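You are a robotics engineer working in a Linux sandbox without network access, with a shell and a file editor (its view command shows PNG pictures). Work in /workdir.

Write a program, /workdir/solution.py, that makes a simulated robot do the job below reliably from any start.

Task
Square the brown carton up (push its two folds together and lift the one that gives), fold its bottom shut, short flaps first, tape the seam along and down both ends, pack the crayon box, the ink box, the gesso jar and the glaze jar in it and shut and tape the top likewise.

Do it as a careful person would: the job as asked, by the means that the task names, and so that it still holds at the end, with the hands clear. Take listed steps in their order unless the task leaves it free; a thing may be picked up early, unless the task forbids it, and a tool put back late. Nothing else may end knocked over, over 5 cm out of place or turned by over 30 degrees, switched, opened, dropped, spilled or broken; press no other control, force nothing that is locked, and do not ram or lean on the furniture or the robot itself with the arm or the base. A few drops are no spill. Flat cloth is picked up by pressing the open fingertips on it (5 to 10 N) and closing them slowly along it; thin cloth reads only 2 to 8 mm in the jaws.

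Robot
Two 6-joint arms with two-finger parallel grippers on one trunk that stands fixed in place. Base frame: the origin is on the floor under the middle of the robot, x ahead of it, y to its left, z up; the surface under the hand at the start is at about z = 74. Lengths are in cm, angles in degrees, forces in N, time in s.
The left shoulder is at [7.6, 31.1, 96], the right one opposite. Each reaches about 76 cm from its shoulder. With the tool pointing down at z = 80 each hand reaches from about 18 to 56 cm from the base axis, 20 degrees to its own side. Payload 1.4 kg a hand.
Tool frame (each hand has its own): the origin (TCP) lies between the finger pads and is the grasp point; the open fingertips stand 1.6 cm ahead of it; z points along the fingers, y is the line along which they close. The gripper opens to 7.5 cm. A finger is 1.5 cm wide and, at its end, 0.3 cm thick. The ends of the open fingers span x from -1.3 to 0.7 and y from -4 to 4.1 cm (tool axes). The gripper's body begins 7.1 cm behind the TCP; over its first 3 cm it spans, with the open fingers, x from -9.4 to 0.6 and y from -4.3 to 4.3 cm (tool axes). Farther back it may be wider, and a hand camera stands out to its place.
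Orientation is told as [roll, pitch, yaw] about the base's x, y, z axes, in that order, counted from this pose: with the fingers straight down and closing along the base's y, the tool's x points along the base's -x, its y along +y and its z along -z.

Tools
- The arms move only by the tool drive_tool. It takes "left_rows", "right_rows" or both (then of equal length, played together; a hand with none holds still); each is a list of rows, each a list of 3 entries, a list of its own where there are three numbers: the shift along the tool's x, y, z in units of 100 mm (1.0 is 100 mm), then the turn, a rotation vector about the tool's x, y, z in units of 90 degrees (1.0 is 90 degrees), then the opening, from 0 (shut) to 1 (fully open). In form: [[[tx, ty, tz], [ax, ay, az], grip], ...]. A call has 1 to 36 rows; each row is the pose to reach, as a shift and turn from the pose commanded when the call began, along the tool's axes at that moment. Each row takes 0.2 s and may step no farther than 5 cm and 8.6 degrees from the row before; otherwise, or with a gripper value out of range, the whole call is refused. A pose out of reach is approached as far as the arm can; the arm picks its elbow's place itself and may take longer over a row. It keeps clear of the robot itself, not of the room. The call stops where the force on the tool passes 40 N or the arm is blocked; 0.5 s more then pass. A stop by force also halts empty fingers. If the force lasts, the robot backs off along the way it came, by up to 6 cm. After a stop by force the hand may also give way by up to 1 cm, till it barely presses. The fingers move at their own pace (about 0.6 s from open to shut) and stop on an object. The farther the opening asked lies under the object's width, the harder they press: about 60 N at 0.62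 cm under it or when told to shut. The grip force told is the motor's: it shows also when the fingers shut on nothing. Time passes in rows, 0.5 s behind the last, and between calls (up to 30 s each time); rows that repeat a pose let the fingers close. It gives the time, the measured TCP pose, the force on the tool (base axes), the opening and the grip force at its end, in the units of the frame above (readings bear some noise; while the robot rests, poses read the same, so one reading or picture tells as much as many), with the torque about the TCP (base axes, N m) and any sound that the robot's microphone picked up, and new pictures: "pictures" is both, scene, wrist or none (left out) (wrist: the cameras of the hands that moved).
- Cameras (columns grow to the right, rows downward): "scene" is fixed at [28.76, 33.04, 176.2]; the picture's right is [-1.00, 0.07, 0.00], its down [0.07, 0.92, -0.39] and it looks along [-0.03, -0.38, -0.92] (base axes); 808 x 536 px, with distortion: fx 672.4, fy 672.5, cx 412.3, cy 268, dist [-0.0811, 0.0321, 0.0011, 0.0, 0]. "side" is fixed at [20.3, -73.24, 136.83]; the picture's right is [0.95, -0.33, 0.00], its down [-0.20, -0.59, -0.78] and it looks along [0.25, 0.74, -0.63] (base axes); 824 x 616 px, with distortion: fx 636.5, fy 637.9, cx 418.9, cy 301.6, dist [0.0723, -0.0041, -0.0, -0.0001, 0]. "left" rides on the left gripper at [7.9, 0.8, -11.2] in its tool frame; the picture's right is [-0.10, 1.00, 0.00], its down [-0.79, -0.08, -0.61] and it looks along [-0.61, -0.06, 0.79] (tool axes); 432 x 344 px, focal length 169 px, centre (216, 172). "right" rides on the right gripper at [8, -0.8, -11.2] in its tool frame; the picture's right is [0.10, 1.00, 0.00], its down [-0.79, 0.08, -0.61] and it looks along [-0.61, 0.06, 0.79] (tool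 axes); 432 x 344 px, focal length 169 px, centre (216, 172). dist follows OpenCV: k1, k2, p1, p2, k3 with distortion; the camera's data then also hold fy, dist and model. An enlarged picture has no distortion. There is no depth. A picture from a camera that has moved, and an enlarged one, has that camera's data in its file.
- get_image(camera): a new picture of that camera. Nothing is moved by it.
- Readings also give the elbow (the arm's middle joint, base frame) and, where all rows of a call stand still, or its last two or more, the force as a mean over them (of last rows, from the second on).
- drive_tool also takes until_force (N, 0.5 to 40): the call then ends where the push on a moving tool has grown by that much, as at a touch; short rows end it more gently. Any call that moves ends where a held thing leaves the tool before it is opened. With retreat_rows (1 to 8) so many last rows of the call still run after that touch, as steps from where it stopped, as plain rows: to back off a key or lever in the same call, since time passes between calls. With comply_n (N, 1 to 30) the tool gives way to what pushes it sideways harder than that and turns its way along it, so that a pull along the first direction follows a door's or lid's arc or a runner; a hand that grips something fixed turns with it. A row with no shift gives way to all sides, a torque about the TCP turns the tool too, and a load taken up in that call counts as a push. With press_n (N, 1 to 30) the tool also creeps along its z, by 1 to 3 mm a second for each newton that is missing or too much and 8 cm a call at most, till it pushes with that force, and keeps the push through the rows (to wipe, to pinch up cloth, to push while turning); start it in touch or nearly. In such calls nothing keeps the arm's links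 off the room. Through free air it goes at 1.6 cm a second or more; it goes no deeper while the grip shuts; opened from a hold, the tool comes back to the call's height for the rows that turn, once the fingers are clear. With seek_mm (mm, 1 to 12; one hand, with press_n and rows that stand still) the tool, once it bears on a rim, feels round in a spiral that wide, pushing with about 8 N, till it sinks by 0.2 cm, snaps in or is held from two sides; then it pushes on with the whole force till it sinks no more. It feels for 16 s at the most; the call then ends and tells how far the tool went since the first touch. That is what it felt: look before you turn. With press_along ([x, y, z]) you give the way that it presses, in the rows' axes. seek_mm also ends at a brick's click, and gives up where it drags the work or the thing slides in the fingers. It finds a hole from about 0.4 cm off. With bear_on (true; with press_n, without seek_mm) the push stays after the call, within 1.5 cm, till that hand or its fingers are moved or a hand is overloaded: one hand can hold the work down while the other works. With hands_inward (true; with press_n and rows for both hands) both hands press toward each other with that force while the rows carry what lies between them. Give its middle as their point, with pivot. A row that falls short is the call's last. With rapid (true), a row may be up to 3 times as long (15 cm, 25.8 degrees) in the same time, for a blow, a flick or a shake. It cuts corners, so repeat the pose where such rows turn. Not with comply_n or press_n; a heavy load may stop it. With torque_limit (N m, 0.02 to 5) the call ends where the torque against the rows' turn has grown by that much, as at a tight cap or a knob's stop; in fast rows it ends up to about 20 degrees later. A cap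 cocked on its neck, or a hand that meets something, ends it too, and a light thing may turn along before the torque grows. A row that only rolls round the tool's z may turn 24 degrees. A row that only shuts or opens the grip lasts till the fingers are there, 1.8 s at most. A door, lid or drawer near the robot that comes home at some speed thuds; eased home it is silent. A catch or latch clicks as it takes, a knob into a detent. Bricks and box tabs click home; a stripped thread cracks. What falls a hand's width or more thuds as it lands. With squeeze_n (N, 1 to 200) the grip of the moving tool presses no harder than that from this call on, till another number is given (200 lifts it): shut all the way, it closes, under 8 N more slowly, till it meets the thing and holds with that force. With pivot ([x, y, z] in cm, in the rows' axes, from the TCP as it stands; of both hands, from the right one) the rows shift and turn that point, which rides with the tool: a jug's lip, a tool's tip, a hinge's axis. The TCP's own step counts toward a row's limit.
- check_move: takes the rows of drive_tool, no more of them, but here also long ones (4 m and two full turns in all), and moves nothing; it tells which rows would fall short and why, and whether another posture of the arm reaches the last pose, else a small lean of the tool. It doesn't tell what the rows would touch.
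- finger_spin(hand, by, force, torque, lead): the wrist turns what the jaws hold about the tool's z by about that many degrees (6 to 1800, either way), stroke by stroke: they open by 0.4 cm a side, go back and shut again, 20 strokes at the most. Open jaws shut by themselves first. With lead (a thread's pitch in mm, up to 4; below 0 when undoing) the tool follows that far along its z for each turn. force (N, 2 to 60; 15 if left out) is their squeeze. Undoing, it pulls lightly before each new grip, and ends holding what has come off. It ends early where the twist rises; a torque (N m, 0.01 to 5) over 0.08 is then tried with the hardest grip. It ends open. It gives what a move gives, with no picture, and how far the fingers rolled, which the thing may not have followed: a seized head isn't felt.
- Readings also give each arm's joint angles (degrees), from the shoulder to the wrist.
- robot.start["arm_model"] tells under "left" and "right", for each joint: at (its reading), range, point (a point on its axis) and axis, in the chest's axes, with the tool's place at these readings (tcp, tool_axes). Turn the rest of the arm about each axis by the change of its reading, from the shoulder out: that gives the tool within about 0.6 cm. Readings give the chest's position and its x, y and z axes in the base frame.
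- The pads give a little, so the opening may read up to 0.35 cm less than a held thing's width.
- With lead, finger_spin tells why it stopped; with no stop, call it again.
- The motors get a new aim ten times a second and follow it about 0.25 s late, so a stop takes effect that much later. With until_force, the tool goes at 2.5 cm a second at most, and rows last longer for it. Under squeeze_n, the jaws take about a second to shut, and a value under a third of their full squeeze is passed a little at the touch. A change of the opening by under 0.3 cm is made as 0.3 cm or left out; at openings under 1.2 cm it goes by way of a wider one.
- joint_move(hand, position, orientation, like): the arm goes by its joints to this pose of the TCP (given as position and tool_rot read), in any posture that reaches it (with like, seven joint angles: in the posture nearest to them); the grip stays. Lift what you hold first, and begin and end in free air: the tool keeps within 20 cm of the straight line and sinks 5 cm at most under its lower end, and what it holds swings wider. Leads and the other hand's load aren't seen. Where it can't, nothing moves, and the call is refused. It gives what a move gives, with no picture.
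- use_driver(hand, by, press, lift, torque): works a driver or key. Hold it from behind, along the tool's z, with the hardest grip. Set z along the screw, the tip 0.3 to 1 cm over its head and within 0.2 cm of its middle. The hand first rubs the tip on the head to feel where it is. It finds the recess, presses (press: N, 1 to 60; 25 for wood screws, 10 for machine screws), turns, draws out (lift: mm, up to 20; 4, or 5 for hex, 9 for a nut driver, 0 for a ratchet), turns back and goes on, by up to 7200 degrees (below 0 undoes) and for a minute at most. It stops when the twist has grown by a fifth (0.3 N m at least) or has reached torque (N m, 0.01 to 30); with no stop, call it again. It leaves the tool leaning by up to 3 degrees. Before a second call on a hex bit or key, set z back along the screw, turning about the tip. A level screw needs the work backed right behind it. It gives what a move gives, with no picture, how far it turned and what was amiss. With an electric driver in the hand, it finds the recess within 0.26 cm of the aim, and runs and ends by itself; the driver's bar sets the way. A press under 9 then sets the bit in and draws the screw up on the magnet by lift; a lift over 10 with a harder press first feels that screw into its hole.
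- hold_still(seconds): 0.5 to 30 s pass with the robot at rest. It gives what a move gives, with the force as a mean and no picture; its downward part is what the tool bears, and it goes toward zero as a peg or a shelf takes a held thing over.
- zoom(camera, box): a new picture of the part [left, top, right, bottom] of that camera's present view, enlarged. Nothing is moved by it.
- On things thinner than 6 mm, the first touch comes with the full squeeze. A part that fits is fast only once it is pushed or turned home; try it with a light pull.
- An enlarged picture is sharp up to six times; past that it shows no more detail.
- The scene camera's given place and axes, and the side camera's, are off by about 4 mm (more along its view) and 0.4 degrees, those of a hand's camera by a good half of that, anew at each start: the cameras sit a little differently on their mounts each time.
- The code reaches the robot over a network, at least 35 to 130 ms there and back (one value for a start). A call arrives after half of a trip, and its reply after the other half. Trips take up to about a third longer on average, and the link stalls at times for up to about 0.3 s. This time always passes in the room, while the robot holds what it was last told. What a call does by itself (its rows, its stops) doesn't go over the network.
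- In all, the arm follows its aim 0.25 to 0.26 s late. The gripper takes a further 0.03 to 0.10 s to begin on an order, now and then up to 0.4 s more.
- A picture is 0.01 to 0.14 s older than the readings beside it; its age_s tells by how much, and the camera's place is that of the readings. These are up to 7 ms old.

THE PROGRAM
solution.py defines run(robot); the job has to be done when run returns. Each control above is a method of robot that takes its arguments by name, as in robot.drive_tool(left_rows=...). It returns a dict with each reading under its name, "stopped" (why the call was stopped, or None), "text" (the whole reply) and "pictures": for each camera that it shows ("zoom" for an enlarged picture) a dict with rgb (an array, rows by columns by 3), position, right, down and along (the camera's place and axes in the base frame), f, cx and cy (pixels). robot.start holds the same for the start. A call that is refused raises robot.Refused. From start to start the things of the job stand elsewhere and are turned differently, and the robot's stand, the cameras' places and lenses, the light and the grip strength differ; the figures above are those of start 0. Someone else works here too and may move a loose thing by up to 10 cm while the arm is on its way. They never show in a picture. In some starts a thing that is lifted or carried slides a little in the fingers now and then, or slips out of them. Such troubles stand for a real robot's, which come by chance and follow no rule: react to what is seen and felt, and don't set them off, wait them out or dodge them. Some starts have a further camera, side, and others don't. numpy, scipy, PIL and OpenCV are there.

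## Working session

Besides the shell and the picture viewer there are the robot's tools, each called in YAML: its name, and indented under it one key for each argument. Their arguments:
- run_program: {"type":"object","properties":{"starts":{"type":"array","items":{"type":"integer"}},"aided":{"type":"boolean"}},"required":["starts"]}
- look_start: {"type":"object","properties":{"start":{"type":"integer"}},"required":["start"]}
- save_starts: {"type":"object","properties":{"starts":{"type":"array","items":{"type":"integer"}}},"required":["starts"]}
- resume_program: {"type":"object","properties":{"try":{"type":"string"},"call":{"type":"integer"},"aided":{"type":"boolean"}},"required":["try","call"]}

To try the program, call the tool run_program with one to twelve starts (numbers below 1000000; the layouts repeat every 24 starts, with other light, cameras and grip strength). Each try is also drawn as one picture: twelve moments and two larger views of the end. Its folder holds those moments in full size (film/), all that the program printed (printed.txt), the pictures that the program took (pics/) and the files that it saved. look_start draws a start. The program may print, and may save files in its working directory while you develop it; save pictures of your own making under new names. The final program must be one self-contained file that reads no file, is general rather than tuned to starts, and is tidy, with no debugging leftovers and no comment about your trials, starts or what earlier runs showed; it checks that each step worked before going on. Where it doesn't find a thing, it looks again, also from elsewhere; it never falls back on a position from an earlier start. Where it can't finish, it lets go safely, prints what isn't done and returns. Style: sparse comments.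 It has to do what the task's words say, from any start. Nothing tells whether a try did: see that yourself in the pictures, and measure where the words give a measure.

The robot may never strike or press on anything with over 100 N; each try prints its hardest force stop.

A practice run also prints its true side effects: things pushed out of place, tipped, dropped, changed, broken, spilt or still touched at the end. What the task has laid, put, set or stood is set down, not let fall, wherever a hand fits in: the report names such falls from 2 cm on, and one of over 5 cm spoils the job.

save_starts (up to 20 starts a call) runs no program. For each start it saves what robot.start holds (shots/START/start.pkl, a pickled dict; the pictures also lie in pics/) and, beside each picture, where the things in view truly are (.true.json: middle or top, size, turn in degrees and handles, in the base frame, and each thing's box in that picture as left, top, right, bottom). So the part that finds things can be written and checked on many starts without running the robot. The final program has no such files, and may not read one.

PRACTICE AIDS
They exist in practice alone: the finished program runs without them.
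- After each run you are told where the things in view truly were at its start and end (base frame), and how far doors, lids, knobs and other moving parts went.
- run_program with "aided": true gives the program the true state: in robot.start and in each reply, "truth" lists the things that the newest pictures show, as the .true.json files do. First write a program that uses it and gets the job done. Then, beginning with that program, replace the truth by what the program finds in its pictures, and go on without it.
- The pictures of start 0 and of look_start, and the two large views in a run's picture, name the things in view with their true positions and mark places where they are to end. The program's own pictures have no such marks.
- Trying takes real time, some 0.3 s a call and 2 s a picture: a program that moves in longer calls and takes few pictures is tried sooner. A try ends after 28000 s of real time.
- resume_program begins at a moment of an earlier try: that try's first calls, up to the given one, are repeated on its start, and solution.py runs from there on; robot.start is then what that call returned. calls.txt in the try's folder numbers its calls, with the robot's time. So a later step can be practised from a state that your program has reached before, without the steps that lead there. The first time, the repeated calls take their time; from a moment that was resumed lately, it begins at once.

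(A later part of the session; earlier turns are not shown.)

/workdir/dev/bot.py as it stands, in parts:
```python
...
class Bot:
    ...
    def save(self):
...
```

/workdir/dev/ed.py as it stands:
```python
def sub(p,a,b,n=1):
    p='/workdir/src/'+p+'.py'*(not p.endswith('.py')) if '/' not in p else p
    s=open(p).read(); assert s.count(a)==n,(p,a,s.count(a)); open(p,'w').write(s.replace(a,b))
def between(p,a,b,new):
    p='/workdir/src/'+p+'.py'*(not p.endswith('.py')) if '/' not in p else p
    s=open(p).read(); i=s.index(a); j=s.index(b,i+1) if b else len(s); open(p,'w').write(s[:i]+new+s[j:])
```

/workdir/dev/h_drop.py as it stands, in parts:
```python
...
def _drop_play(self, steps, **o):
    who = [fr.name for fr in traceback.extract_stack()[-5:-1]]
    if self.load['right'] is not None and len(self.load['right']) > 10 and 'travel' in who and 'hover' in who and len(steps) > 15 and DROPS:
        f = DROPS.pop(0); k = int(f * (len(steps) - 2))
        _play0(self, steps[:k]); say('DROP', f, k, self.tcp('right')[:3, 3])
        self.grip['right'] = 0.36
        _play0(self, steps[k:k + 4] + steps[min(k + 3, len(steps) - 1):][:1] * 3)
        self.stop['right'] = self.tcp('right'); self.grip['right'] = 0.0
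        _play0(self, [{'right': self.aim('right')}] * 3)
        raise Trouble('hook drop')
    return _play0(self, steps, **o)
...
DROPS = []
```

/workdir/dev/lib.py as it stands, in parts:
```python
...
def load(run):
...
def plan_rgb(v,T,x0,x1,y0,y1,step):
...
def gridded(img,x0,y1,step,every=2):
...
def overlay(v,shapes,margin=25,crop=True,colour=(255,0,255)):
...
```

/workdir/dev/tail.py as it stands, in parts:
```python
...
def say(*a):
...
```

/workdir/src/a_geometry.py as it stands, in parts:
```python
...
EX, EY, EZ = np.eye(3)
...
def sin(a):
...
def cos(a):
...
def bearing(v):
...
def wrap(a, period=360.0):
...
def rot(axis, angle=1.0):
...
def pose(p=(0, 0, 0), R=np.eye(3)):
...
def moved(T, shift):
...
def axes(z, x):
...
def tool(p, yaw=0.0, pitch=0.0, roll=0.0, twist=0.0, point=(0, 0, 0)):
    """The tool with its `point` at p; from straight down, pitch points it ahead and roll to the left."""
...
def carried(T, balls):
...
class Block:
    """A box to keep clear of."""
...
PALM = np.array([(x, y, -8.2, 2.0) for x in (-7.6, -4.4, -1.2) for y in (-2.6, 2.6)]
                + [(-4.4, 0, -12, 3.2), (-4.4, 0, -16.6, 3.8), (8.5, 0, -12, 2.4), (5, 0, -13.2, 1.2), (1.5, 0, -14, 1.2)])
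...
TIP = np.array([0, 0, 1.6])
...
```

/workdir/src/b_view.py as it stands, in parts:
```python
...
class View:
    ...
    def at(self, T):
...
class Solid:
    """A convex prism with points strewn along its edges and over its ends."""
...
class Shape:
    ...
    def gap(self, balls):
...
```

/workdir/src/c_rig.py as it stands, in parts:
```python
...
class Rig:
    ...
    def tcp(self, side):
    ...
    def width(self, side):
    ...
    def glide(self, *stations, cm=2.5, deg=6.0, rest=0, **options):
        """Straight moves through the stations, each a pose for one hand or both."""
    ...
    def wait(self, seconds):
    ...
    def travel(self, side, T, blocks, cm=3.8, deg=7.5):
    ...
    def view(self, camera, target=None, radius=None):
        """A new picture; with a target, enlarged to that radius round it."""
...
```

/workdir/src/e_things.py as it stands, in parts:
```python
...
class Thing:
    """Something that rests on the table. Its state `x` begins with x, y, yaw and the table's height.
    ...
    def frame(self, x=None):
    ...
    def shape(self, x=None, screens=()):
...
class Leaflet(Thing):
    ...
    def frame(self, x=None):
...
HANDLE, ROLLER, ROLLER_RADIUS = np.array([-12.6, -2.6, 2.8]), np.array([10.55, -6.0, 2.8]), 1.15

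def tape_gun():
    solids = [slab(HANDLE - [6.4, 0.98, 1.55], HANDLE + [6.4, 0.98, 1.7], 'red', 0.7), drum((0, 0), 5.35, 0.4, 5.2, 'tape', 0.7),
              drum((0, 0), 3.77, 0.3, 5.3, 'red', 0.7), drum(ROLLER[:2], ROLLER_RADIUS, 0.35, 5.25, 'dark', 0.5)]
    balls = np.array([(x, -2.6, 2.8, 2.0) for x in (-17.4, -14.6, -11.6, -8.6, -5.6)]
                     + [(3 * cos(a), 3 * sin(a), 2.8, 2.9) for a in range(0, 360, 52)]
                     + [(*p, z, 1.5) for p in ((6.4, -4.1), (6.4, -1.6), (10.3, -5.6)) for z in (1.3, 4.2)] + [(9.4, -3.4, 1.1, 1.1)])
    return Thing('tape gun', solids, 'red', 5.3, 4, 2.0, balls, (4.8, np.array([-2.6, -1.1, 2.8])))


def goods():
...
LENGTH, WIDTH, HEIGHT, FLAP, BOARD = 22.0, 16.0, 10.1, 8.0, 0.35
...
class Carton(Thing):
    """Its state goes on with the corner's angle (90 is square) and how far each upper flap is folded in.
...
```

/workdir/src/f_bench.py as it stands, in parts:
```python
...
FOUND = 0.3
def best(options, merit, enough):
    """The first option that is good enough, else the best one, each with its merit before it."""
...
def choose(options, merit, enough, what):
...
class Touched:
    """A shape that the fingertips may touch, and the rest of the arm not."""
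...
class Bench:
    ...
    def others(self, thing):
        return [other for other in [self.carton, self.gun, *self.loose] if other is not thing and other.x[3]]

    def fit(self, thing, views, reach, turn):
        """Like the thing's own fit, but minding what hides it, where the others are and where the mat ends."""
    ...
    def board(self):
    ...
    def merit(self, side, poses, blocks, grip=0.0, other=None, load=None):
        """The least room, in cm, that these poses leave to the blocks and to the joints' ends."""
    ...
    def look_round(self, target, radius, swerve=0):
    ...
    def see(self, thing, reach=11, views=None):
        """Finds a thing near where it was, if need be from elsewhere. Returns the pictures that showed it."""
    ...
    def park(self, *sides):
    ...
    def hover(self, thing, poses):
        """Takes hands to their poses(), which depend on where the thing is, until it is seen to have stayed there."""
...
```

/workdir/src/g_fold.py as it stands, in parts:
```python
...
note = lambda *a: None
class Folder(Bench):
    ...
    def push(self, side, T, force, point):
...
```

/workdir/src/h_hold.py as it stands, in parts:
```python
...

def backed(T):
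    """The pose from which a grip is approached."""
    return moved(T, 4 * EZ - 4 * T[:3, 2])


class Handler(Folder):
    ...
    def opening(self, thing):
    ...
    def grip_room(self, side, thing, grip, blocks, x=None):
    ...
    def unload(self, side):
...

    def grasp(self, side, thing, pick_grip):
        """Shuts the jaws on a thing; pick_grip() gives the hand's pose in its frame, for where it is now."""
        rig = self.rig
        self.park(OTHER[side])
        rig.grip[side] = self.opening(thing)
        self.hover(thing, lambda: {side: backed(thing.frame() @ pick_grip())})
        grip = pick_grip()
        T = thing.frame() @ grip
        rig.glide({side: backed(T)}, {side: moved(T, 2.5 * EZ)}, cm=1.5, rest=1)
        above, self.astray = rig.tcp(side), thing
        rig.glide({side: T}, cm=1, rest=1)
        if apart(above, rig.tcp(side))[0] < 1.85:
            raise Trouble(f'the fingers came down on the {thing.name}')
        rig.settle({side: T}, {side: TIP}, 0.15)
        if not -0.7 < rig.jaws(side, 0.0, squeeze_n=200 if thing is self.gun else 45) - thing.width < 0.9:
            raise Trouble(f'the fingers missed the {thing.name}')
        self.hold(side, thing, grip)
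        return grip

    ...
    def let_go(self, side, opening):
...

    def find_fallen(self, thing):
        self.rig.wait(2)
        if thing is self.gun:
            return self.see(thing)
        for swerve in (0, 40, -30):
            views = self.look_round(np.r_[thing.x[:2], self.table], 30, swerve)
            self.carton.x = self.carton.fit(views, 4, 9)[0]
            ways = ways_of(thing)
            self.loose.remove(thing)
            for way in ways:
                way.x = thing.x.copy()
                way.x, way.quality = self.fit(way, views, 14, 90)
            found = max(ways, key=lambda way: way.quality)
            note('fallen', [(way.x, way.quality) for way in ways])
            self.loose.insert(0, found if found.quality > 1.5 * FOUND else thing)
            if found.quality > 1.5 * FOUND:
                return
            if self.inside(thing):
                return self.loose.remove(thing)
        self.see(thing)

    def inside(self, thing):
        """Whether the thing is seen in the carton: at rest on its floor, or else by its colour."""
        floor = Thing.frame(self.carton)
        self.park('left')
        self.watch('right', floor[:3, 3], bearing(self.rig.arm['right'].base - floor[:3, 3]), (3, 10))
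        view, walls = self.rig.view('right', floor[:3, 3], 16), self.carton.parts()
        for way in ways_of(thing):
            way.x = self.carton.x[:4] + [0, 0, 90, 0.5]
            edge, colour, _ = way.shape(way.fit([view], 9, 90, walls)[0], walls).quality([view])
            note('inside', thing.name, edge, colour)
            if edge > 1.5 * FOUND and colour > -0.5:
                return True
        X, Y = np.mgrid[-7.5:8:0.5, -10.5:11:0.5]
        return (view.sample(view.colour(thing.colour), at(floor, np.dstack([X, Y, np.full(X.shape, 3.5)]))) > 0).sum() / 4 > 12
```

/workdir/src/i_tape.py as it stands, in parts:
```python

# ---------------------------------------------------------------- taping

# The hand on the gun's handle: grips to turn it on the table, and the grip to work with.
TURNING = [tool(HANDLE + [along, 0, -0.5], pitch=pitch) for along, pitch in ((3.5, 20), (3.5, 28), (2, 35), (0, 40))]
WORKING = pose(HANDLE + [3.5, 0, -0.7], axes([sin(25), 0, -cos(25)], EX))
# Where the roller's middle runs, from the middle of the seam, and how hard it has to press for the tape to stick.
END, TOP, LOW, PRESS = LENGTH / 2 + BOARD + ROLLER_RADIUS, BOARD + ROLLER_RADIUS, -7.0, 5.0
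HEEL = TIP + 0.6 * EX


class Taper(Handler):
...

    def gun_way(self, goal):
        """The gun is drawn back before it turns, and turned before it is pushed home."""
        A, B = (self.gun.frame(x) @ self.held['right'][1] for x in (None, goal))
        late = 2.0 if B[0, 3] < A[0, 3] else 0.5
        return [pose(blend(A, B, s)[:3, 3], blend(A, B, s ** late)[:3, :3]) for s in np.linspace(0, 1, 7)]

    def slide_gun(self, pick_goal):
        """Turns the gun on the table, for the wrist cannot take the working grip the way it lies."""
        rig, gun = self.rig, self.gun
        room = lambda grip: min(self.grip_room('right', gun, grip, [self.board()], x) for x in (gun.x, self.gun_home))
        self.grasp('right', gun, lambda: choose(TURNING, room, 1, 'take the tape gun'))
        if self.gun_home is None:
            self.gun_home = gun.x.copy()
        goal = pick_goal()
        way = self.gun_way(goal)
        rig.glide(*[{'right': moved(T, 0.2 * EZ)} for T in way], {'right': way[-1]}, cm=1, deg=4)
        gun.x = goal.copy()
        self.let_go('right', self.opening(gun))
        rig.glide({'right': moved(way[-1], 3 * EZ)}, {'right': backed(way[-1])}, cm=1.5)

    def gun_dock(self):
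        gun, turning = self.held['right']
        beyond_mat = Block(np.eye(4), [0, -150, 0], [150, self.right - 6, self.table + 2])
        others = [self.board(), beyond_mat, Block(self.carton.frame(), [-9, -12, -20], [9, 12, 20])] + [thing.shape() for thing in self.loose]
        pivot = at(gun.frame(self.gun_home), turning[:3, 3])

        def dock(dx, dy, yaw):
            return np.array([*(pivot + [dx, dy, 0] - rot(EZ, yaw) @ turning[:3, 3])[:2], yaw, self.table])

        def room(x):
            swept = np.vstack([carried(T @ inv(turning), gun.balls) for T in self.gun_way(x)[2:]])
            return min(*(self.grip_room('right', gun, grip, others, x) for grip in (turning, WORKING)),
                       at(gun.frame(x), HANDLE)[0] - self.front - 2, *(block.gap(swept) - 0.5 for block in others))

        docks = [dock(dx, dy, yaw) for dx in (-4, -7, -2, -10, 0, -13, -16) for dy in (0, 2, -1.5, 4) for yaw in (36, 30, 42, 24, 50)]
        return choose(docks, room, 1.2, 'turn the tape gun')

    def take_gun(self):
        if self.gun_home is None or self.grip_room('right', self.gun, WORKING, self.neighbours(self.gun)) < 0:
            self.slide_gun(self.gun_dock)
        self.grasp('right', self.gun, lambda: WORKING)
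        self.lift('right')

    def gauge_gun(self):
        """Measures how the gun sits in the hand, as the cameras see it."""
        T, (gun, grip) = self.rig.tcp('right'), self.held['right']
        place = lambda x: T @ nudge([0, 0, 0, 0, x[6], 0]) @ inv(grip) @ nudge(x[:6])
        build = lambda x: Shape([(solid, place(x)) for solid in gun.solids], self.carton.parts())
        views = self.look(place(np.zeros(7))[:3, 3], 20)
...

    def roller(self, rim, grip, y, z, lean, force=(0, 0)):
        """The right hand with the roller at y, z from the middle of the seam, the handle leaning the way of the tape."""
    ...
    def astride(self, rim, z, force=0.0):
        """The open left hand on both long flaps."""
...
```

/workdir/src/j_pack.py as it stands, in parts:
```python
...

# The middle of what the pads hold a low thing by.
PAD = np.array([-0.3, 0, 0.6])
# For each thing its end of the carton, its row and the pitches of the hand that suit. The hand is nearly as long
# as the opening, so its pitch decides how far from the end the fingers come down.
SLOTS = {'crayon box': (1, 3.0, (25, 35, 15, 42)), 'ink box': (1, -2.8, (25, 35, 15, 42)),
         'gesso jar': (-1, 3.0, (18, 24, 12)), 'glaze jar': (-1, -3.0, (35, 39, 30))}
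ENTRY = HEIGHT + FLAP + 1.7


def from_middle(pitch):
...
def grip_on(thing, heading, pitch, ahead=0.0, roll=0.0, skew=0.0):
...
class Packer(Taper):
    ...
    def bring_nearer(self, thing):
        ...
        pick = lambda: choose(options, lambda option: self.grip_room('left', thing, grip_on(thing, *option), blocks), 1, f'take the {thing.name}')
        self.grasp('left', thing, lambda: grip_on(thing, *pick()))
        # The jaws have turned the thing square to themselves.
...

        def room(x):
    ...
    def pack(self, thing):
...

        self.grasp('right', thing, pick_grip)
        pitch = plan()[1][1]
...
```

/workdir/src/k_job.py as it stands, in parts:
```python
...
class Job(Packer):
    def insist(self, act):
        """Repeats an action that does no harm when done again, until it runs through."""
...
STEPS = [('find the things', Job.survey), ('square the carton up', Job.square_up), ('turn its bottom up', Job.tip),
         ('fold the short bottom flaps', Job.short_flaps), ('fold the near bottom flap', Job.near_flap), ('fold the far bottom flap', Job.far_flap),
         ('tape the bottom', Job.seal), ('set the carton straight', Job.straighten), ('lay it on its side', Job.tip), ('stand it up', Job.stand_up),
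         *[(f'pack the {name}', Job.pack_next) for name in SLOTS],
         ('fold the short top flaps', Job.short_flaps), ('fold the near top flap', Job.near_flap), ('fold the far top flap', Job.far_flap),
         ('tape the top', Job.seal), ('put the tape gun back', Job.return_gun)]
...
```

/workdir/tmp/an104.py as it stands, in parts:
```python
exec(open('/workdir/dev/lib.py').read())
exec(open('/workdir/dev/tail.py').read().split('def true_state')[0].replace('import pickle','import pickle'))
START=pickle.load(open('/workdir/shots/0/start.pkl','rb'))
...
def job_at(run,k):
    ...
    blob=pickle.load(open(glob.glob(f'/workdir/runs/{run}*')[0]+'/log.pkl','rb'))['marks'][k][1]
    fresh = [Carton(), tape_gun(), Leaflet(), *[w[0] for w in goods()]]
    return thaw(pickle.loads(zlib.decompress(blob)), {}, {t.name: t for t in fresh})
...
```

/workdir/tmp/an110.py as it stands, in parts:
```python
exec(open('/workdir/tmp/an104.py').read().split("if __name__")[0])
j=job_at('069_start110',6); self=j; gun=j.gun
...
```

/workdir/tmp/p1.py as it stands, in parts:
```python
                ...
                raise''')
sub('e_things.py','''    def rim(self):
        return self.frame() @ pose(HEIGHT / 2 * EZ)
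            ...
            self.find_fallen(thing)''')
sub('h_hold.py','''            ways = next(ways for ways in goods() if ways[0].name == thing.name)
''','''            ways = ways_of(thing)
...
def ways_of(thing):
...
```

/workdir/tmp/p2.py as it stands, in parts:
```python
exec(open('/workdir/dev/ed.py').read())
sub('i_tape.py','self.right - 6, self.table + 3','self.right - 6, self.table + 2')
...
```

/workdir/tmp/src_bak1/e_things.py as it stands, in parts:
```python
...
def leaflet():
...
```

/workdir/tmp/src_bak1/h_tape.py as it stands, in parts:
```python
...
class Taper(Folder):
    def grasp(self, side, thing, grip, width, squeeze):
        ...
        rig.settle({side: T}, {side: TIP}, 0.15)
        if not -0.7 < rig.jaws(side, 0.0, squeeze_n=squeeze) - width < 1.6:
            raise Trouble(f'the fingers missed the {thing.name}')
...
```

View /workdir/tmp/ov.png

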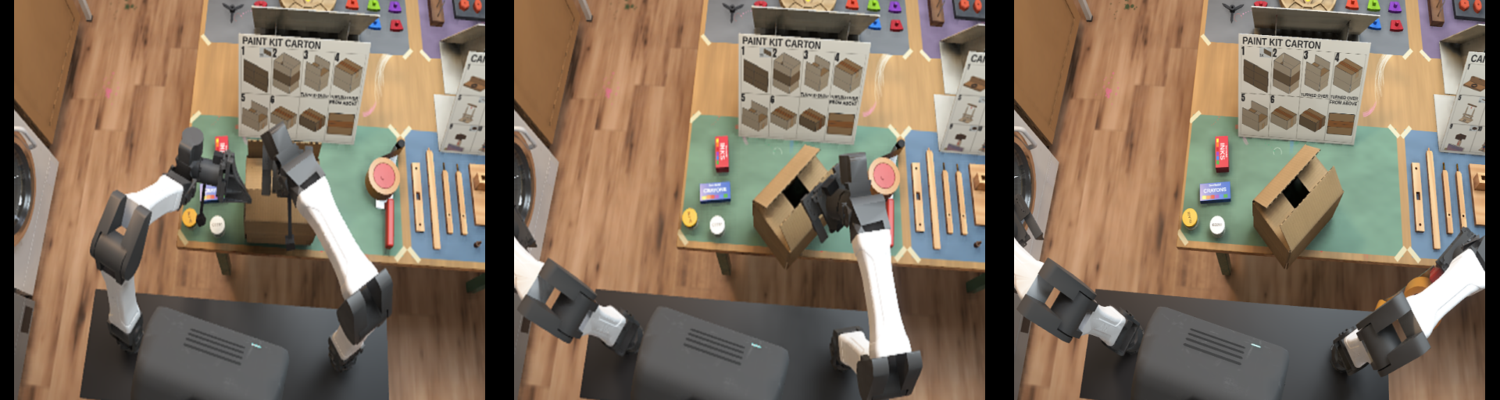

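```bash
cd /workdir && sed -i "s/and 'hover' in who and len(steps) > 15 and DROPS/and 'right' in steps[0] and len(steps) > 15 and DROPS/" dev/h_drop.py && cat > dev/h_drop2.py <<'E'
def _go(job):
    DROPS.append(FRAC)
    rim = job.carton.rim()
    job.travel('left', job.astride(rim, 11))
    try: job.travel('right', job.roller(rim, WORKING, -END - 5, LOW, 0))
    except Trouble as t: say(t)
    job.rig.wait(2)
STEPS[7] = ('drop', _go)
def extra(job):
    job.unload('right'); job.park('left', 'right'); job.rig.view('scene', np.array([52., -42, 74]), 30)
    job.look_round(np.array([52., -42, 74]), 25)
    say('TRUE', REC.truth.get('red tape gun'), 'leaflet', job.leaflet.x, 'carton', job.carton.x[:3], 'mat', job.mat.ravel())
E
echo "FRAC = 0.97" > dev/h_frac.py; python3 dev/mk2.py 7 075_start505 7 dev/h_drop.py dev/h_frac.py dev/h_drop2.py
```

```text
resume 075_start505 call 171
```

resume_program:
  try: "075_start505"
  call: 171
  aided: true

```text
start 505: the program ran to its end; ended at 427 s after 11 calls; force stops 0; side effects: none; picture: runs/076_start505/film.png
truly, at the start (base frame, cm): brown carton middle [42.5, -8.3, 74.2], turned -82.0 degrees; crayon box middle [46.6, 11.0, 75.2], turned -83.0 degrees; brown carton inside top [38.1, -9.0, 82.3], turned -82.0 degrees; ink box middle [57.9, 9.6, 75.8], turned -174.0 degrees; gesso jar middle [37.0, 8.4, 76.0], turned -86.0 degrees; glaze jar middle [38.2, 18.5, 76.0], turned 20.0 degrees; brown carton back bottom flap middle [35.7, -25.4, 75.1], turned to 0.0 degrees (shut 90.0, open 0.0); brown carton front bottom flap middle [33.5, -9.6, 74.2], turned to 0.0 degrees (shut 90.0, open 0.0); brown carton left bottom flap middle [33.4, -6.6, 74.8], turned to 0.0 degrees (shut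 90.0, open 0.0); brown carton back wall middle [44.8, -24.2, 75.1], turned to 178.0 degrees (shut 90.0, open 0.0); brown carton left wall middle [42.1, -5.4, 74.8], turned to 2.0 degrees (shut 90.0, open 0.0); brown carton back top flap middle [53.8, -22.9, 75.1], turned to 0.0 degrees (shut 90.0, open 0.0); brown carton front top flap middle [51.6, -7.0, 74.2], turned to 0.0 degrees (shut 90.0, open 0.0); brown carton left top flap middle [50.7, -4.1, 74.8], turned to 0.0 degrees (shut 90.0, open 0.0); red tape gun middle [49.7, -47.2, 76.9], turned -4.0 degrees; leaflet middle [74.1, -16.5, 87.3], turned -90.0 degrees
truly, at the end (base frame, cm): brown carton middle [32.4, -19.7, 87.1], turned -49.0 degrees; crayon box middle [46.6, 11.0, 75.2], turned -83.0 degrees; brown carton inside top [38.6, -14.4, 91.6], turned -49.0 degrees; ink box middle [57.9, 9.6, 75.8], turned -174.0 degrees; gesso jar middle [36.7, 9.2, 76.0], turned -85.0 degrees; glaze jar middle [38.2, 18.5, 76.0], turned 20.0 degrees; brown carton right wall middle [45.9, -22.8, 87.1], turned to 89.9 degrees (shut 90.0, open 0.0); brown carton right bottom flap middle [43.2, -19.8, 92.1], turned to 86.5 degrees (shut 90.0, open 0.0); brown carton front bottom flap middle [34.4, -17.9, 95.3], turned to 41.7 degrees (shut 90.0, open 0.0); brown carton right top flap middle [45.8, -22.8, 78.4], turned to 1.0 degrees (shut 90.0, open 0.0); brown carton front top flap middle [32.4, -19.7, 78.0], turned to 0.2 degrees (shut 90.0, open 0.0); easel top rail middle [50.0, -59.5, 74.7], turned 0.0 degrees; red tape gun middle [63.7, -43.5, 76.7], turned 163.0 degrees; brown carton back bottom flap middle [42.7, -10.8, 95.2], turned to 42.5 degrees (shut 90.0, open 0.0); brown carton left bottom flap middle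 [33.9, -9.0, 92.1], turned to 86.4 degrees (shut 90.0, open 0.0); easel mast middle [50.4, -65.0, 74.6], turned -90.0 degrees
truly, parts that move: brown carton back bottom flap turns from 90 (shut) to 0 (open) degrees: 0 at the start, -0.9 to 78.3 on the way, 42.5 at the end; brown carton front bottom flap turns from 90 (shut) to 0 (open) degrees: 0 at the start, -1.5 to 77 on the way, 41.7 at the end; brown carton left bottom flap turns from 90 (shut) to 0 (open) degrees: 0 at the start, 0 to 116.5 on the way, 86.4 at the end; brown carton back wall turns from 90 (shut) to 0 (open) degrees: 178 at the start, 45 to 178 on the way, 90.1 at the end; brown carton left wall turns from 90 (shut) to 0 (open) degrees: 2 at the start, 2 to 135 on the way, 89.9 at the end; brown carton back top flap turns from 90 (shut) to 0 (open) degrees: 0 at the start, 0 to 3 on the way, 0.8 at the end; brown carton front top flap turns from 90 (shut) to 0 (open) degrees: 0 at the start, -0.3 to 3.4 on the way, 0.2 at the end; brown carton left top flap turns from 90 (shut) to 0 (open) degrees: 0 at the start, 0 to 0 on the way, 0 at the end
ok 182 427 31
```

```bash
cd /workdir && cat runs/076_start505/notes.txt | cut -c1-330; python3 - <<'E'
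exec(open('/workdir/dev/lib.py').read())
L,V=load('076_start505')
W=Image.new('RGB',(1500,400))
for i,v in enumerate(V[:3]): W.paste(Image.fromarray(v.rgb).resize((500,400)),(500*i,0))
W.save('/workdir/tmp/ov.png'); print([v.tag for v in V])
E
```

```text
#171 t399 == 7 drop
#172 t403    . low (4, -6, 0)
#173 t409 DROP 0.97 30 [ 57.76 -33.9  103.89]
#175 t412 hook drop
#182 t427 TRUE {'name': 'red tape gun', 'centre': [63.7, -43.5, 76.7], 'size': [30.7, 12.5, 5.8], 'yaw': 163.0, 'tilt': 176, 'foot_top_z': [72.7, 80.8], 'handles': [[72.1, -47.9, 76.1]], 'call': 182} leaflet [ 64.5  -16.75  -0.15  73.7 ] carton [ 40.65 -16.3   44.7 ] mat [ 33. -53.  70.  21.]
['scene', 'scene', 'right']
```

View /workdir/tmp/ov.png

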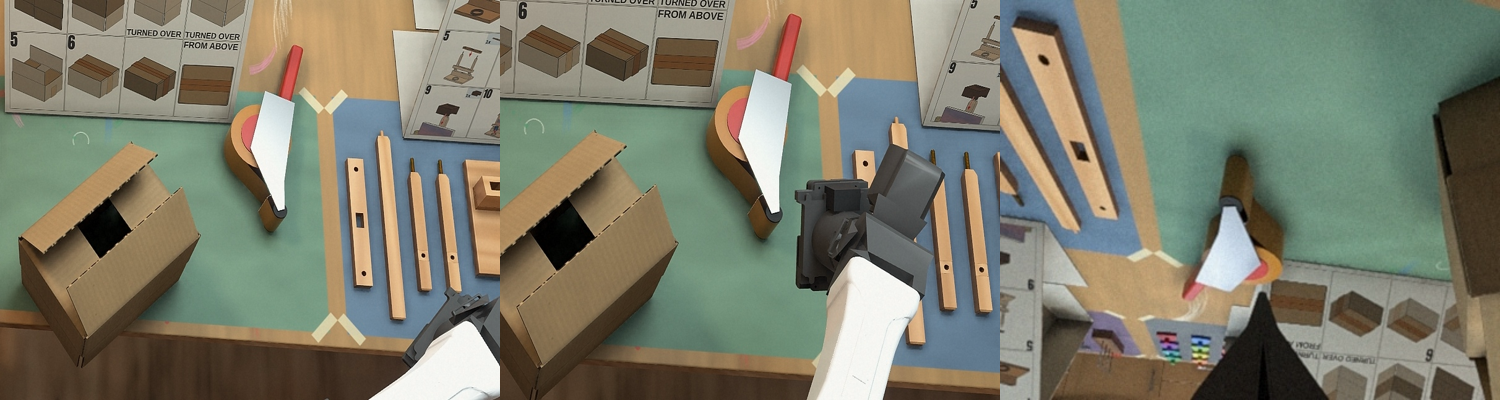

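```bash
cd /workdir && cat > tmp/plate.py <<'E'
exec(open('/workdir/dev/lib.py').read())
L,V=load('076_start505')
g=tape_gun(); g.rest=pose(5.65*EZ,rot(EY,-4)@rot(EX,180)); g.x=np.array([61,-41.5,163,73.7])
g.x,q=g.fit(V,5,20); print(g.x,q,at(g.frame()@g.rest,HANDLE))
B=g.frame()@g.rest
ims=[gridded(plan_rgb(v,B@pose(0.0*EZ),-21,14,-10,8,0.04),-21,8,0.04,2) for v in V[1:]]
W=Image.new('RGB',(1520,900)); W.paste(ims[0],(0,0)); W.paste(ims[1],(0,450)); W.paste(overlay(V[1],[g.shape()]),(880,0)); W.save('/workdir/tmp/ov.png')
E
python3 tmp/plate.py
```

```text
[ 60.4 -41.8 162.2  73.7] 0.3834785525960871 [ 71.39 -48.06  75.68]
```

View /workdir/tmp/ov.png

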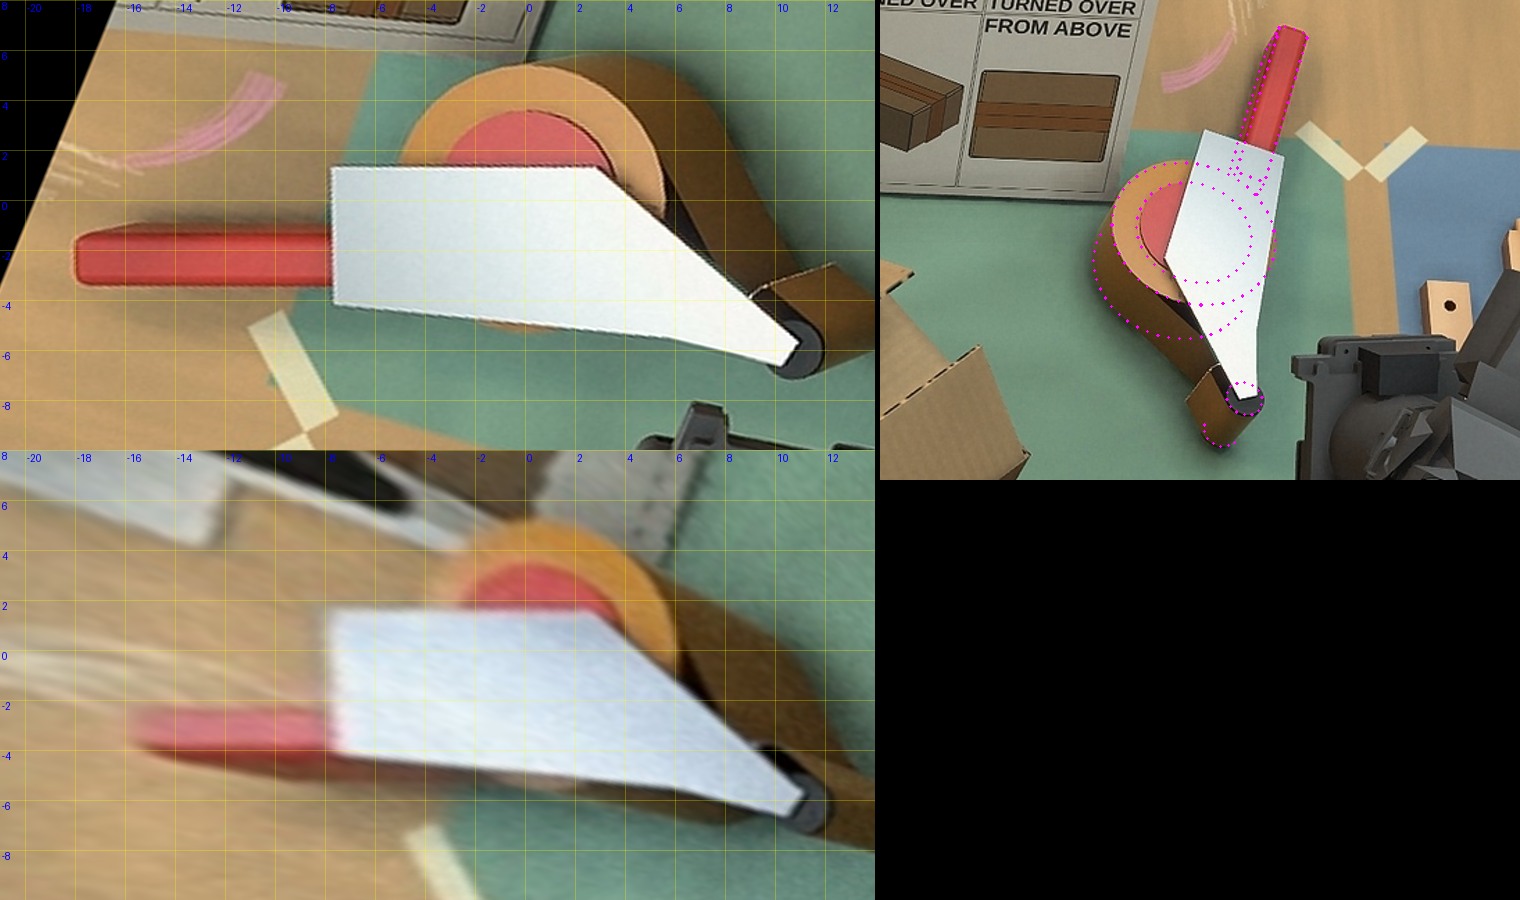

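```bash
cd /workdir && python3 - <<'E'
exec(open('dev/ed.py').read())
sub('e_things','''def tape_gun():
''','''def tape_gun():
    """The ways in which the gun can rest: on its plate, and overturned."""
''')
sub('e_things','''    return Thing('tape gun', solids, 'red', 5.3, 4, 2.0, balls, (4.8, np.array([-2.6, -1.1, 2.8])))
''','''    plate = Solid([(-7.75, -4.1), (10.3, -6.3), (10.9, -5.7), (2.8, 1.35), (-7.75, 1.35)], 0, 0.25, None, 0.7)
    return [Thing('tape gun', solids + more, 'red', 5.3, 4, 2.0, carried(rest, balls), (4.8, at(rest, [-2.6, -1.1, 2.8])), rest)
            for more, rest in (([], np.eye(4)), ([plate], pose(5.75 * EZ, rot(EY, -4) @ rot(EX, 180))))]
''')
sub('e_things','for ways in goods() if ways','for ways in [tape_gun(), *goods()] if ways')
sub('f_bench','Carton(), tape_gun(), Leaflet()','Carton(), tape_gun()[0], Leaflet()')
sub('f_bench','if other is not thing and other.x[3]]','if other.name != thing.name and other.x[3]]')
between('h_hold','    def find_fallen','    def inside','''    def find_fallen(self, thing):
        self.rig.wait(2)
        for swerve in (0, 40, -30):
            views = self.look_round(np.r_[thing.x[:2], self.table], 32, swerve)
            self.carton.x = self.carton.fit(views, 6, 9)[0]
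            fits = []
            for way in ways_of(thing):
                way.x = thing.x.copy()
                way.x, quality = self.fit(way, views, *((18, 180) if thing is self.gun else (14, 90)))
                fits.append((quality, way))
            quality, found = max(fits, key=lambda entry: entry[0])
            note('fallen', [(way.x, q) for q, way in fits])
            if quality > 1.5 * FOUND:
                return vars(thing).update(vars(found))
            if thing in self.loose and self.inside(thing):
                return self.loose.remove(thing)
        self.see(thing)

''')
sub('h_hold','''    def grasp(self, side, thing, pick_grip):''','''    def grasp(self, side, thing, pick_grip, squeeze=200):''')
sub('h_hold','squeeze_n=200 if thing is self.gun else 45','squeeze_n=squeeze')
sub('j_pack',"self.grasp('left', thing, lambda: grip_on(thing, *pick()))","self.grasp('left', thing, lambda: grip_on(thing, *pick()), GENTLY)")
sub('j_pack',"self.grasp('right', thing, pick_grip)","self.grasp('right', thing, pick_grip, GENTLY)")
sub('j_pack','''# The middle of what the pads hold a low thing by.
PAD = np.array([-0.3, 0, 0.6])
''','')
sub('j_pack','ENTRY = HEIGHT + FLAP + 1.7\n','ENTRY = HEIGHT + FLAP + 1.7\nGENTLY = 45\n')
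sub('h_hold','''def backed(T):''','''# The middle of what the pads hold a low thing by.
PAD = np.array([-0.3, 0, 0.6])


def backed(T):''')
s=open('src/i_tape.py').read()
i=s.index('    def take_gun'); j=s.index('    def gauge_gun')
head='''

# ---------------------------------------------------------------- the tape gun

# The hand on the gun's handle: grips to turn it on the table, and the grip to work with.
TURNING = [tool(HANDLE + [along, 0, -0.5], pitch=pitch) for along, pitch in ((3.5, 20), (3.5, 28), (2, 35), (0, 40))]
WORKING = pose(HANDLE + [3.5, 0, -0.7], axes([sin(25), 0, -cos(25)], EX))
# The handle's tail, and how it moves toward the roller and up between the gun's lying and its hanging.
TAIL, HOIST = HANDLE - 3 * EX, ((0, 0), (0, 8), (0, 16), (7, 21), (13, 23), (19, 23.7), (19, 27))
HEEL = TIP + 0.6 * EX


class GunHandler(Handler):
    gun_home = None

    def round_dock(self):
        """What the gun is to stay clear of on the table."""
        beyond_mat = Block(np.eye(4), [0, -150, 0], [150, self.right - 6, self.table + 2])
        return [self.board(), beyond_mat, Block(self.carton.frame(), [-9, -12, -20], [9, 12, 20])] + [thing.shape() for thing in self.loose]

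    def turning_room(self, grip):
        return min(self.grip_room('right', self.gun, grip, [self.board()], x) for x in (self.gun.x, self.gun_home))

'''
body=s[s.index('    def gun_way'):j]
body=body.replace('''        room = lambda grip: min(self.grip_room('right', gun, grip, [self.board()], x) for x in (gun.x, self.gun_home))
''','').replace("choose(TURNING, room, 1,","choose(TURNING, self.turning_room, 1,")
a=body.index('        gun, turning = self.held'); b=body.index('        pivot = at(')
body=body[:a]+"        (gun, turning), others = self.held['right'], self.round_dock()\n"+body[b:]
new='''    def tail_grip(self, gun, heading, pitch):
        return tool(at(gun.rest, TAIL), heading, pitch, point=PAD)

    def hoisting(self, gun, x, *hand):
        """The hand's way with the handle's tail from where the gun lies to where it hangs, and the room on it."""
        G, others = gun.frame(x), self.round_dock()
        way = [moved(G @ self.tail_grip(gun, *hand), along * G[:3, 0] + up * EZ) for along, up in HOIST]
        room = self.grip_room('right', gun, self.tail_grip(gun, *hand), others + [Touched(gun.shape(x))], x)
        return way, min(room, self.merit('right', way[2::2], others, 0.3, load=PALM[:0])) if room > -1 else room

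    def best_hoist(self, x):
        return best(product((0, 180), (25, 10, 40)), lambda hand: self.hoisting(self.gun, x, *hand)[1], 1)

    def gun_places(self, gun, yaws):
        """Free places on the right of the mat."""
        others = self.round_dock()
        spots = product(self.front + np.array([14, 17, 11, 20, 8]), self.right + np.array([11, 8, 14, 5, 18]))
        places = [np.array([*spot, yaw, self.table]) for yaw, spot in product(yaws, spots)]
        return [x for x in places if min(block.gap(carried(gun.frame(x), gun.balls)) for block in others) > 0.5]

    def draw_gun(self):
        """Draws the gun within reach, with the shut fingertips pressed on its middle."""
        rig, gun, others = self.rig, self.gun, self.round_dock()

        def finger(x, up, force=0.0):
            p = at(gun.frame(x) @ gun.rest, [-1.5, -1.5, 2.6]) + (2.7 + up) * EZ
            options = [tool(p, bearing(p - rig.arm['right'].base) + turn, pitch, point=HEEL) for pitch in (35, 48, 60) for turn in (0, 25, -25)]
            T = choose(options, lambda T: self.merit('right', [T], others), 1.5, 'reach the tape gun')
            return {'right': self.push('right', T, -force * EZ, HEEL)}

        goal = choose(self.gun_places(gun, [gun.x[2]]), lambda x: self.best_hoist(x)[0], 2, 'draw the tape gun nearer')
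        rig.grip['right'], self.astray = 0.0, gun
        self.hover(gun, lambda: finger(gun.x, 5))
        rig.glide(finger(gun.x, 1), finger(gun.x, 0, 14), cm=1, rest=1)
        rig.glide(*[finger(x, 0, 14) for x in np.linspace(gun.x, goal, 4)], cm=0.8, deg=3, rest=1)
        rig.glide({'right': rig.tcp('right')}, finger(goal, 6), cm=1.5)
        gun.x = goal

    def relay_gun(self):
        """Lifts the gun by its tail till it hangs in the loose fingers, and lays it down on its plate."""
        rig, gun, upright = self.rig, self.gun, tape_gun()[0]
        heading = self.best_hoist(gun.x)[1][0] + 180 * (gun.rest[2, 2] < 0)
        options = product(self.gun_places(upright, (36, 20, 55, 0, 75, -25, 95, -60, -90)), [heading], (25, 10, 40))
        goal, *hand = choose(options, lambda option: self.hoisting(upright, *option)[1], 1, 'lay the tape gun down')
        self.grasp('right', gun, lambda: self.tail_grip(gun, *self.best_hoist(gun.x)[1]), 15)
        up, down = self.hoisting(gun, gun.x, *self.best_hoist(gun.x)[1])[0], self.hoisting(upright, goal, *hand)[0][::-1]
        note('relay', goal, hand)
        self.unload('right')
        self.astray = gun
        try:
            rig.glide(*[{'right': T} for T in up + down[:1]], cm=1, deg=5, rest=3)
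            gun.x = goal
            note('hanging', rig.width('right'), REC.truth.get('red tape gun') if rig.view('scene') else 0)
        finally:
            rig.glide(*[{'right': T} for T in down], cm=1, rest=1)
            self.let_go('right', self.opening(gun))
            rig.glide({'right': backed(down[-1])}, cm=1.5)

    def find_fallen(self, thing):
        """A fallen gun is also brought back to where it can be taken as usual."""
        for _ in range(5):
            super().find_fallen(thing)
            self.astray = None
            if thing is not self.gun or thing.rest[2, 2] > 0 and abs(wrap(thing.x[2] - 25)) < 55 and best(TURNING, self.turning_room, 0)[0] >= 0:
                return
            self.draw_gun() if self.best_hoist(thing.x)[0] < 0 else self.relay_gun()

'''
open('src/i_gun.py','w').write(head+body+new.rstrip()+'\n')
open('src/i_tape.py','w').write('''

# ---------------------------------------------------------------- taping

# Where the roller's middle runs, from the middle of the seam, and how hard it has to press for the tape to stick.
END, TOP, LOW, PRESS = LENGTH / 2 + BOARD + ROLLER_RADIUS, BOARD + ROLLER_RADIUS, -7.0, 5.0


class Taper(GunHandler):
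'''+s[j:])
for f in ('dev/tail.py','tmp/an104.py'): sub('/workdir/'+f,'tape_gun(), Leaflet','tape_gun()[0], Leaflet')
E
cat > dev/h_rec.py <<'E'
def _go(job):
    job.astray = job.gun; job.gun.x[:2] = GUESS
    job.insist(job.recover)
    say('TRUE', REC.truth.get('red tape gun'), job.gun.x)
STEPS[7] = ('recover', _go)
E
cat > tmp/t_rec.py <<'E'
exec(open('/workdir/tmp/an104.py').read().split("if __name__")[0])
j=job_at('076_start505',8); L,V=load('076_start505')
t=time.time()
for way in ways_of(j.gun):
    way.x=np.array([57,-33,30,j.table]); print(j.fit(way,V[1:],18,180),time.time()-t)
vars(j.gun).update(vars(way)); j.gun.x=j.fit(way,V[1:],18,180)[0]
print(j.best_hoist(j.gun.x), j.gun_home)
for x in j.gun_places(j.gun,[j.gun.x[2]]): print(x,j.best_hoist(x))
E
python3 tmp/t_rec.py
```

```text
(array([ 66.7 , -32.45,  24.4 ,  73.7 ]), 0.09106154848402709) 5.439143180847168
(array([ 60.35, -41.75, 162.2 ,  73.7 ]), 0.6391181905532531) 11.78462529182434
(-18.990016857591673, (180, 40)) [ 53.3  -46.75  -3.6   73.7 ]
[ 47.  -42.  162.2  73.7] (-2.2493121757721837, (180, 40))
[ 47.  -45.  162.2  73.7] (-2.2493121757721695, (180, 40))
[ 47.  -39.  162.2  73.7] (-2.2493121757721837, (180, 40))
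[ 47.  -48.  162.2  73.7] (-2.249312175772198, (180, 40))
[ 50.  -42.  162.2  73.7] (-2.2493121757721837, (180, 40))
[ 50.  -45.  162.2  73.7] (-2.249312175772198, (180, 40))
[ 50.  -39.  162.2  73.7] (-2.249312175772198, (180, 40))
[ 50.  -48.  162.2  73.7] (-2.2493121757721553, (180, 40))
[ 50.  -35.  162.2  73.7] (-2.2493121757721837, (180, 40))
[ 44.  -42.  162.2  73.7] (1.0199999999999931, (180, 25))
[ 44.  -45.  162.2  73.7] (-2.249312175772198, (180, 40))
[ 44.  -39.  162.2  73.7] (1.0199999999999967, (180, 25))
[ 44.  -48.  162.2  73.7] (-2.2493121757721695, (180, 40))
[ 53.  -42.  162.2  73.7] (-2.2493121757721553, (180, 40))
[ 53.  -45.  162.2  73.7] (-2.2493121757721837, (180, 40))
[ 53.  -39.  162.2  73.7] (-2.249312175772198, (180, 40))
[ 53.  -48.  162.2  73.7] (-5.578174441020338, (180, 40))
[ 53.  -35.  162.2  73.7] (-2.2493121757721695, (180, 40))
[ 41.  -42.  162.2  73.7] (1.0199999999999931, (180, 25))
[ 41.  -45.  162.2  73.7] (1.0199999999999896, (180, 25))
[ 41.  -39.  162.2  73.7] (1.0199999999999931, (180, 25))
[ 41.  -48.  162.2  73.7] (0.5031875955148855, (180, 25))
```

```bash
cd /workdir && python3 - <<'E'
exec(open('dev/ed.py').read())
sub('i_gun','((0, 0), (0, 8), (0, 16), (7, 21), (13, 23), (19, 23.7), (19, 27))','((1, 8), (3, 15), (8, 20.5), (13, 23), (19, 23.7), (19, 27))')
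between('i_gun','    def hoisting','    def best_hoist','''    def hoisting(self, gun, x, heading, pitch):
        """The hand's way with the handle's tail from where the gun lies to where it hangs, and the room on it."""
        G, grip, others = gun.frame(x), self.tail_grip(gun, heading, pitch), self.round_dock()
        way = [G @ grip] + [G @ pose([along, 0, up]) @ self.tail_grip(gun, heading, 40) for along, up in HOIST]
        room = self.grip_room('right', gun, grip, others + [Touched(gun.shape(x))], x)
        return way, min(room, self.merit('right', way[2::2], others, 0.3, load=PALM[:0])) if room > -1 else room

''')
sub('i_gun',"self.best_hoist(x)[0], 2,","self.best_hoist(x)[0], 1,")
E
python3 tmp/t_rec.py | head -14; echo "GUESS = 57, -33" > dev/h_frac.py; sed -i 's/STEPS\[7\]/STEPS[8]/' dev/h_rec.py;  python3 dev/mk2.py 8 076_start505 8 dev/h_frac.py dev/h_rec.py
```

```text
(array([ 66.7 , -32.45,  24.4 ,  73.7 ]), 0.09106154848402709) 5.461545705795288
(array([ 60.35, -41.75, 162.2 ,  73.7 ]), 0.6391181905532531) 11.608968019485474
(-18.990016857591673, (180, 40)) [ 53.3  -46.75  -3.6   73.7 ]
[ 47.  -42.  162.2  73.7] (1.0199999999999931, (180, 25))
[ 47.  -45.  162.2  73.7] (-2.2493121757721695, (180, 40))
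[ 47.  -39.  162.2  73.7] (1.0199999999999931, (180, 25))
[ 47.  -48.  162.2  73.7] (-2.249312175772198, (180, 40))
[ 50.  -42.  162.2  73.7] (-2.2493121757721837, (180, 40))
[ 50.  -45.  162.2  73.7] (-2.249312175772198, (180, 40))
[ 50.  -39.  162.2  73.7] (-2.249312175772198, (180, 40))
[ 50.  -48.  162.2  73.7] (-2.2493121757721553, (180, 40))
[ 50.  -35.  162.2  73.7] (-2.2493121757721837, (180, 40))
[ 44.  -42.  162.2  73.7] (1.0199999999999931, (180, 25))
[ 44.  -45.  162.2  73.7] (1.0200000000000002, (180, 25))
resume 076_start505 call 176
```

resume_program:
  try: "076_start505"
  call: 176
  aided: true

```text
start 505: the program ran to its end; ended at 561 s after 59 calls; force stops 0; side effects: none; picture: runs/077_start505/film.png
truly, at the start (base frame, cm): brown carton middle [42.5, -8.3, 74.2], turned -82.0 degrees; crayon box middle [46.6, 11.0, 75.2], turned -83.0 degrees; brown carton inside top [38.1, -9.0, 82.3], turned -82.0 degrees; ink box middle [57.9, 9.6, 75.8], turned -174.0 degrees; gesso jar middle [37.0, 8.4, 76.0], turned -86.0 degrees; glaze jar middle [38.2, 18.5, 76.0], turned 20.0 degrees; brown carton back bottom flap middle [35.7, -25.4, 75.1], turned to 0.0 degrees (shut 90.0, open 0.0); brown carton front bottom flap middle [33.5, -9.6, 74.2], turned to 0.0 degrees (shut 90.0, open 0.0); brown carton left bottom flap middle [33.4, -6.6, 74.8], turned to 0.0 degrees (shut 90.0, open 0.0); brown carton back wall middle [44.8, -24.2, 75.1], turned to 178.0 degrees (shut 90.0, open 0.0); brown carton left wall middle [42.1, -5.4, 74.8], turned to 2.0 degrees (shut 90.0, open 0.0); brown carton back top flap middle [53.8, -22.9, 75.1], turned to 0.0 degrees (shut 90.0, open 0.0); brown carton front top flap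 middle [51.6, -7.0, 74.2], turned to 0.0 degrees (shut 90.0, open 0.0); brown carton left top flap middle [50.7, -4.1, 74.8], turned to 0.0 degrees (shut 90.0, open 0.0); red tape gun middle [49.7, -47.2, 76.9], turned -4.0 degrees; leaflet middle [74.1, -16.5, 87.3], turned -90.0 degrees
truly, at the end (base frame, cm): brown carton middle [32.4, -19.7, 87.1], turned -49.0 degrees; crayon box middle [46.6, 11.0, 75.2], turned -83.0 degrees; ink box middle [57.9, 9.6, 75.8], turned -174.0 degrees; gesso jar middle [36.7, 9.2, 76.0], turned -85.0 degrees; glaze jar middle [38.2, 18.5, 76.0], turned 20.0 degrees; red tape gun middle [52.3, -43.8, 76.7], turned 159.0 degrees; brown carton front bottom flap middle [34.4, -17.9, 95.3], turned to 41.7 degrees (shut 90.0, open 0.0); brown carton back bottom flap middle [42.7, -10.8, 95.2], turned to 42.5 degrees (shut 90.0, open 0.0); brown carton left bottom flap middle [33.9, -9.0, 92.1], turned to 86.4 degrees (shut 90.0, open 0.0); brown carton right bottom flap middle [43.2, -19.8, 92.1], turned to 86.5 degrees (shut 90.0, open 0.0); brown carton left wall middle [31.3, -5.9, 87.1], turned to 89.9 degrees (shut 90.0, open 0.0); brown carton back wall middle [44.8, -9.0, 87.1], turned to 90.1 degrees (shut 90.0, open 0.0); easel top rail middle [50.0, -59.5, 74.7], turned 0.0 degrees; brown carton right wall middle [45.9, -22.8, 87.1], turned to 89.9 degrees (shut 90.0, open 0.0); brown carton right top flap middle [45.8, -22.8, 78.4], turned to 1.0 degrees (shut 90.0, open 0.0); easel mast middle [50.4, -65.0, 74.6], turned -90.0 degrees
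truly, parts that move: brown carton back bottom flap turns from 90 (shut) to 0 (open) degrees: 0 at the start, 0 to 42.5 on the way, 42.5 at the end; brown carton front bottom flap turns from 90 (shut) to 0 (open) degrees: 0 at the start, 0 to 41.7 on the way, 41.7 at the end; brown carton left bottom flap turns from 90 (shut) to 0 (open) degrees: 0 at the start, 0 to 86.6 on the way, 86.4 at the end; brown carton back wall turns from 90 (shut) to 0 (open) degrees: 178 at the start, 90.1 to 178 on the way, 90.1 at the end; brown carton left wall turns from 90 (shut) to 0 (open) degrees: 2 at the start, 2 to 89.9 on the way, 89.9 at the end; brown carton back top flap turns from 90 (shut) to 0 (open) degrees: 0 at the start, 0 to 0.8 on the way, 0.8 at the end; brown carton front top flap turns from 90 (shut) to 0 (open) degrees: 0 at the start, 0 to 0.2 on the way, 0.2 at the end; brown carton left top flap turns from 90 (shut) to 0 (open) degrees: 0 at the start, 0 to 0 on the way, 0 at the end
ok 235 561 204
```

```bash
cd /workdir && cat $(ls -d runs/* | tail -1)/notes.txt | cut -c1-260
```

```text
#176 t415 == 8 recover
#181 t420   poor fit tape gun [ 60.31 -41.6   28.6   73.7 ] 0.11
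#181 t420    . fallen [(array([ 60.31, -41.6 ,  28.6 ,  73.7 ]), 0.11306012463968901), (array([ 60.26, -41.6 , 162.2 ,  73.7 ]), 0.5463695634616061)]
#184 t437   see tape gun [ 60.36 -41.85 161.6   73.7 ] q 0.67 2 handle [ 73.14 -43.36] true [ 72.1 -47.9  76.1] 163.00 176
#192 t452   poor fit tape gun [ 49.3 -41.7 141.8  73.7] 0.10
#192 t452    . fallen [(array([ 49.3, -41.7, 141.8,  73.7]), 0.09503902354345589), (array([ 49.2 , -41.75, 158.6 ,  73.7 ]), 0.5761793348642873)]
#196 t469   see tape gun [ 49.3  -41.75 158.6   73.7 ] q 0.61 3 handle [ 61.98 -43.93] true [ 60.6 -48.7  76.1] 159.00 176
#204 t481   poor fit tape gun [ 49.3 -41.8  38.2  73.7] 0.09
#204 t481    . fallen [(array([ 49.3, -41.8,  38.2,  73.7]), 0.09053895400336526), (array([ 49.2, -41.8, 158.8,  73.7]), 0.5915740312775337)]
#208 t497   see tape gun [ 49.  -41.7 158.8  73.7] q 0.58 3 handle [ 61.69 -43.83] true [ 60.6 -48.7  76.1] 159.00 176
#216 t510   poor fit tape gun [ 49.5 -41.8 141.2  73.7] 0.10
#216 t510    . fallen [(array([ 49.5, -41.8, 141.2,  73.7]), 0.09674098607114101), (array([ 49.3, -41.8, 158.8,  73.7]), 0.6016537336514516)]
#220 t526   see tape gun [ 49.25 -41.8  158.6   73.7 ] q 0.66 3 handle [ 61.93 -43.98] true [ 60.7 -48.7  76.1] 159.00 176
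#228 t538   poor fit tape gun [ 49.15 -41.85  43.6   73.7 ] 0.10
#228 t538    . fallen [(array([ 49.15, -41.85,  43.6 ,  73.7 ]), 0.10323051354711256), (array([ 49.05, -41.8 , 158.6 ,  73.7 ]), 0.5979708908762285)]
#232 t553   see tape gun [ 49.15 -41.75 158.    73.7 ] q 0.61 3 handle [ 61.81 -44.06] true [ 60.4 -48.7  76.1] 159.00 176
#235 t561 TRUE {'name': 'red tape gun', 'centre': [52.3, -43.8, 76.7], 'size': [30.7, 12.5, 5.8], 'yaw': 159.0, 'tilt': 176, 'foot_top_z': [72.7, 80.8], 'handles': [[60.4, -48.7, 76.1]], 'call': 235} [ 47.  -42.  158.6  73.7]
```

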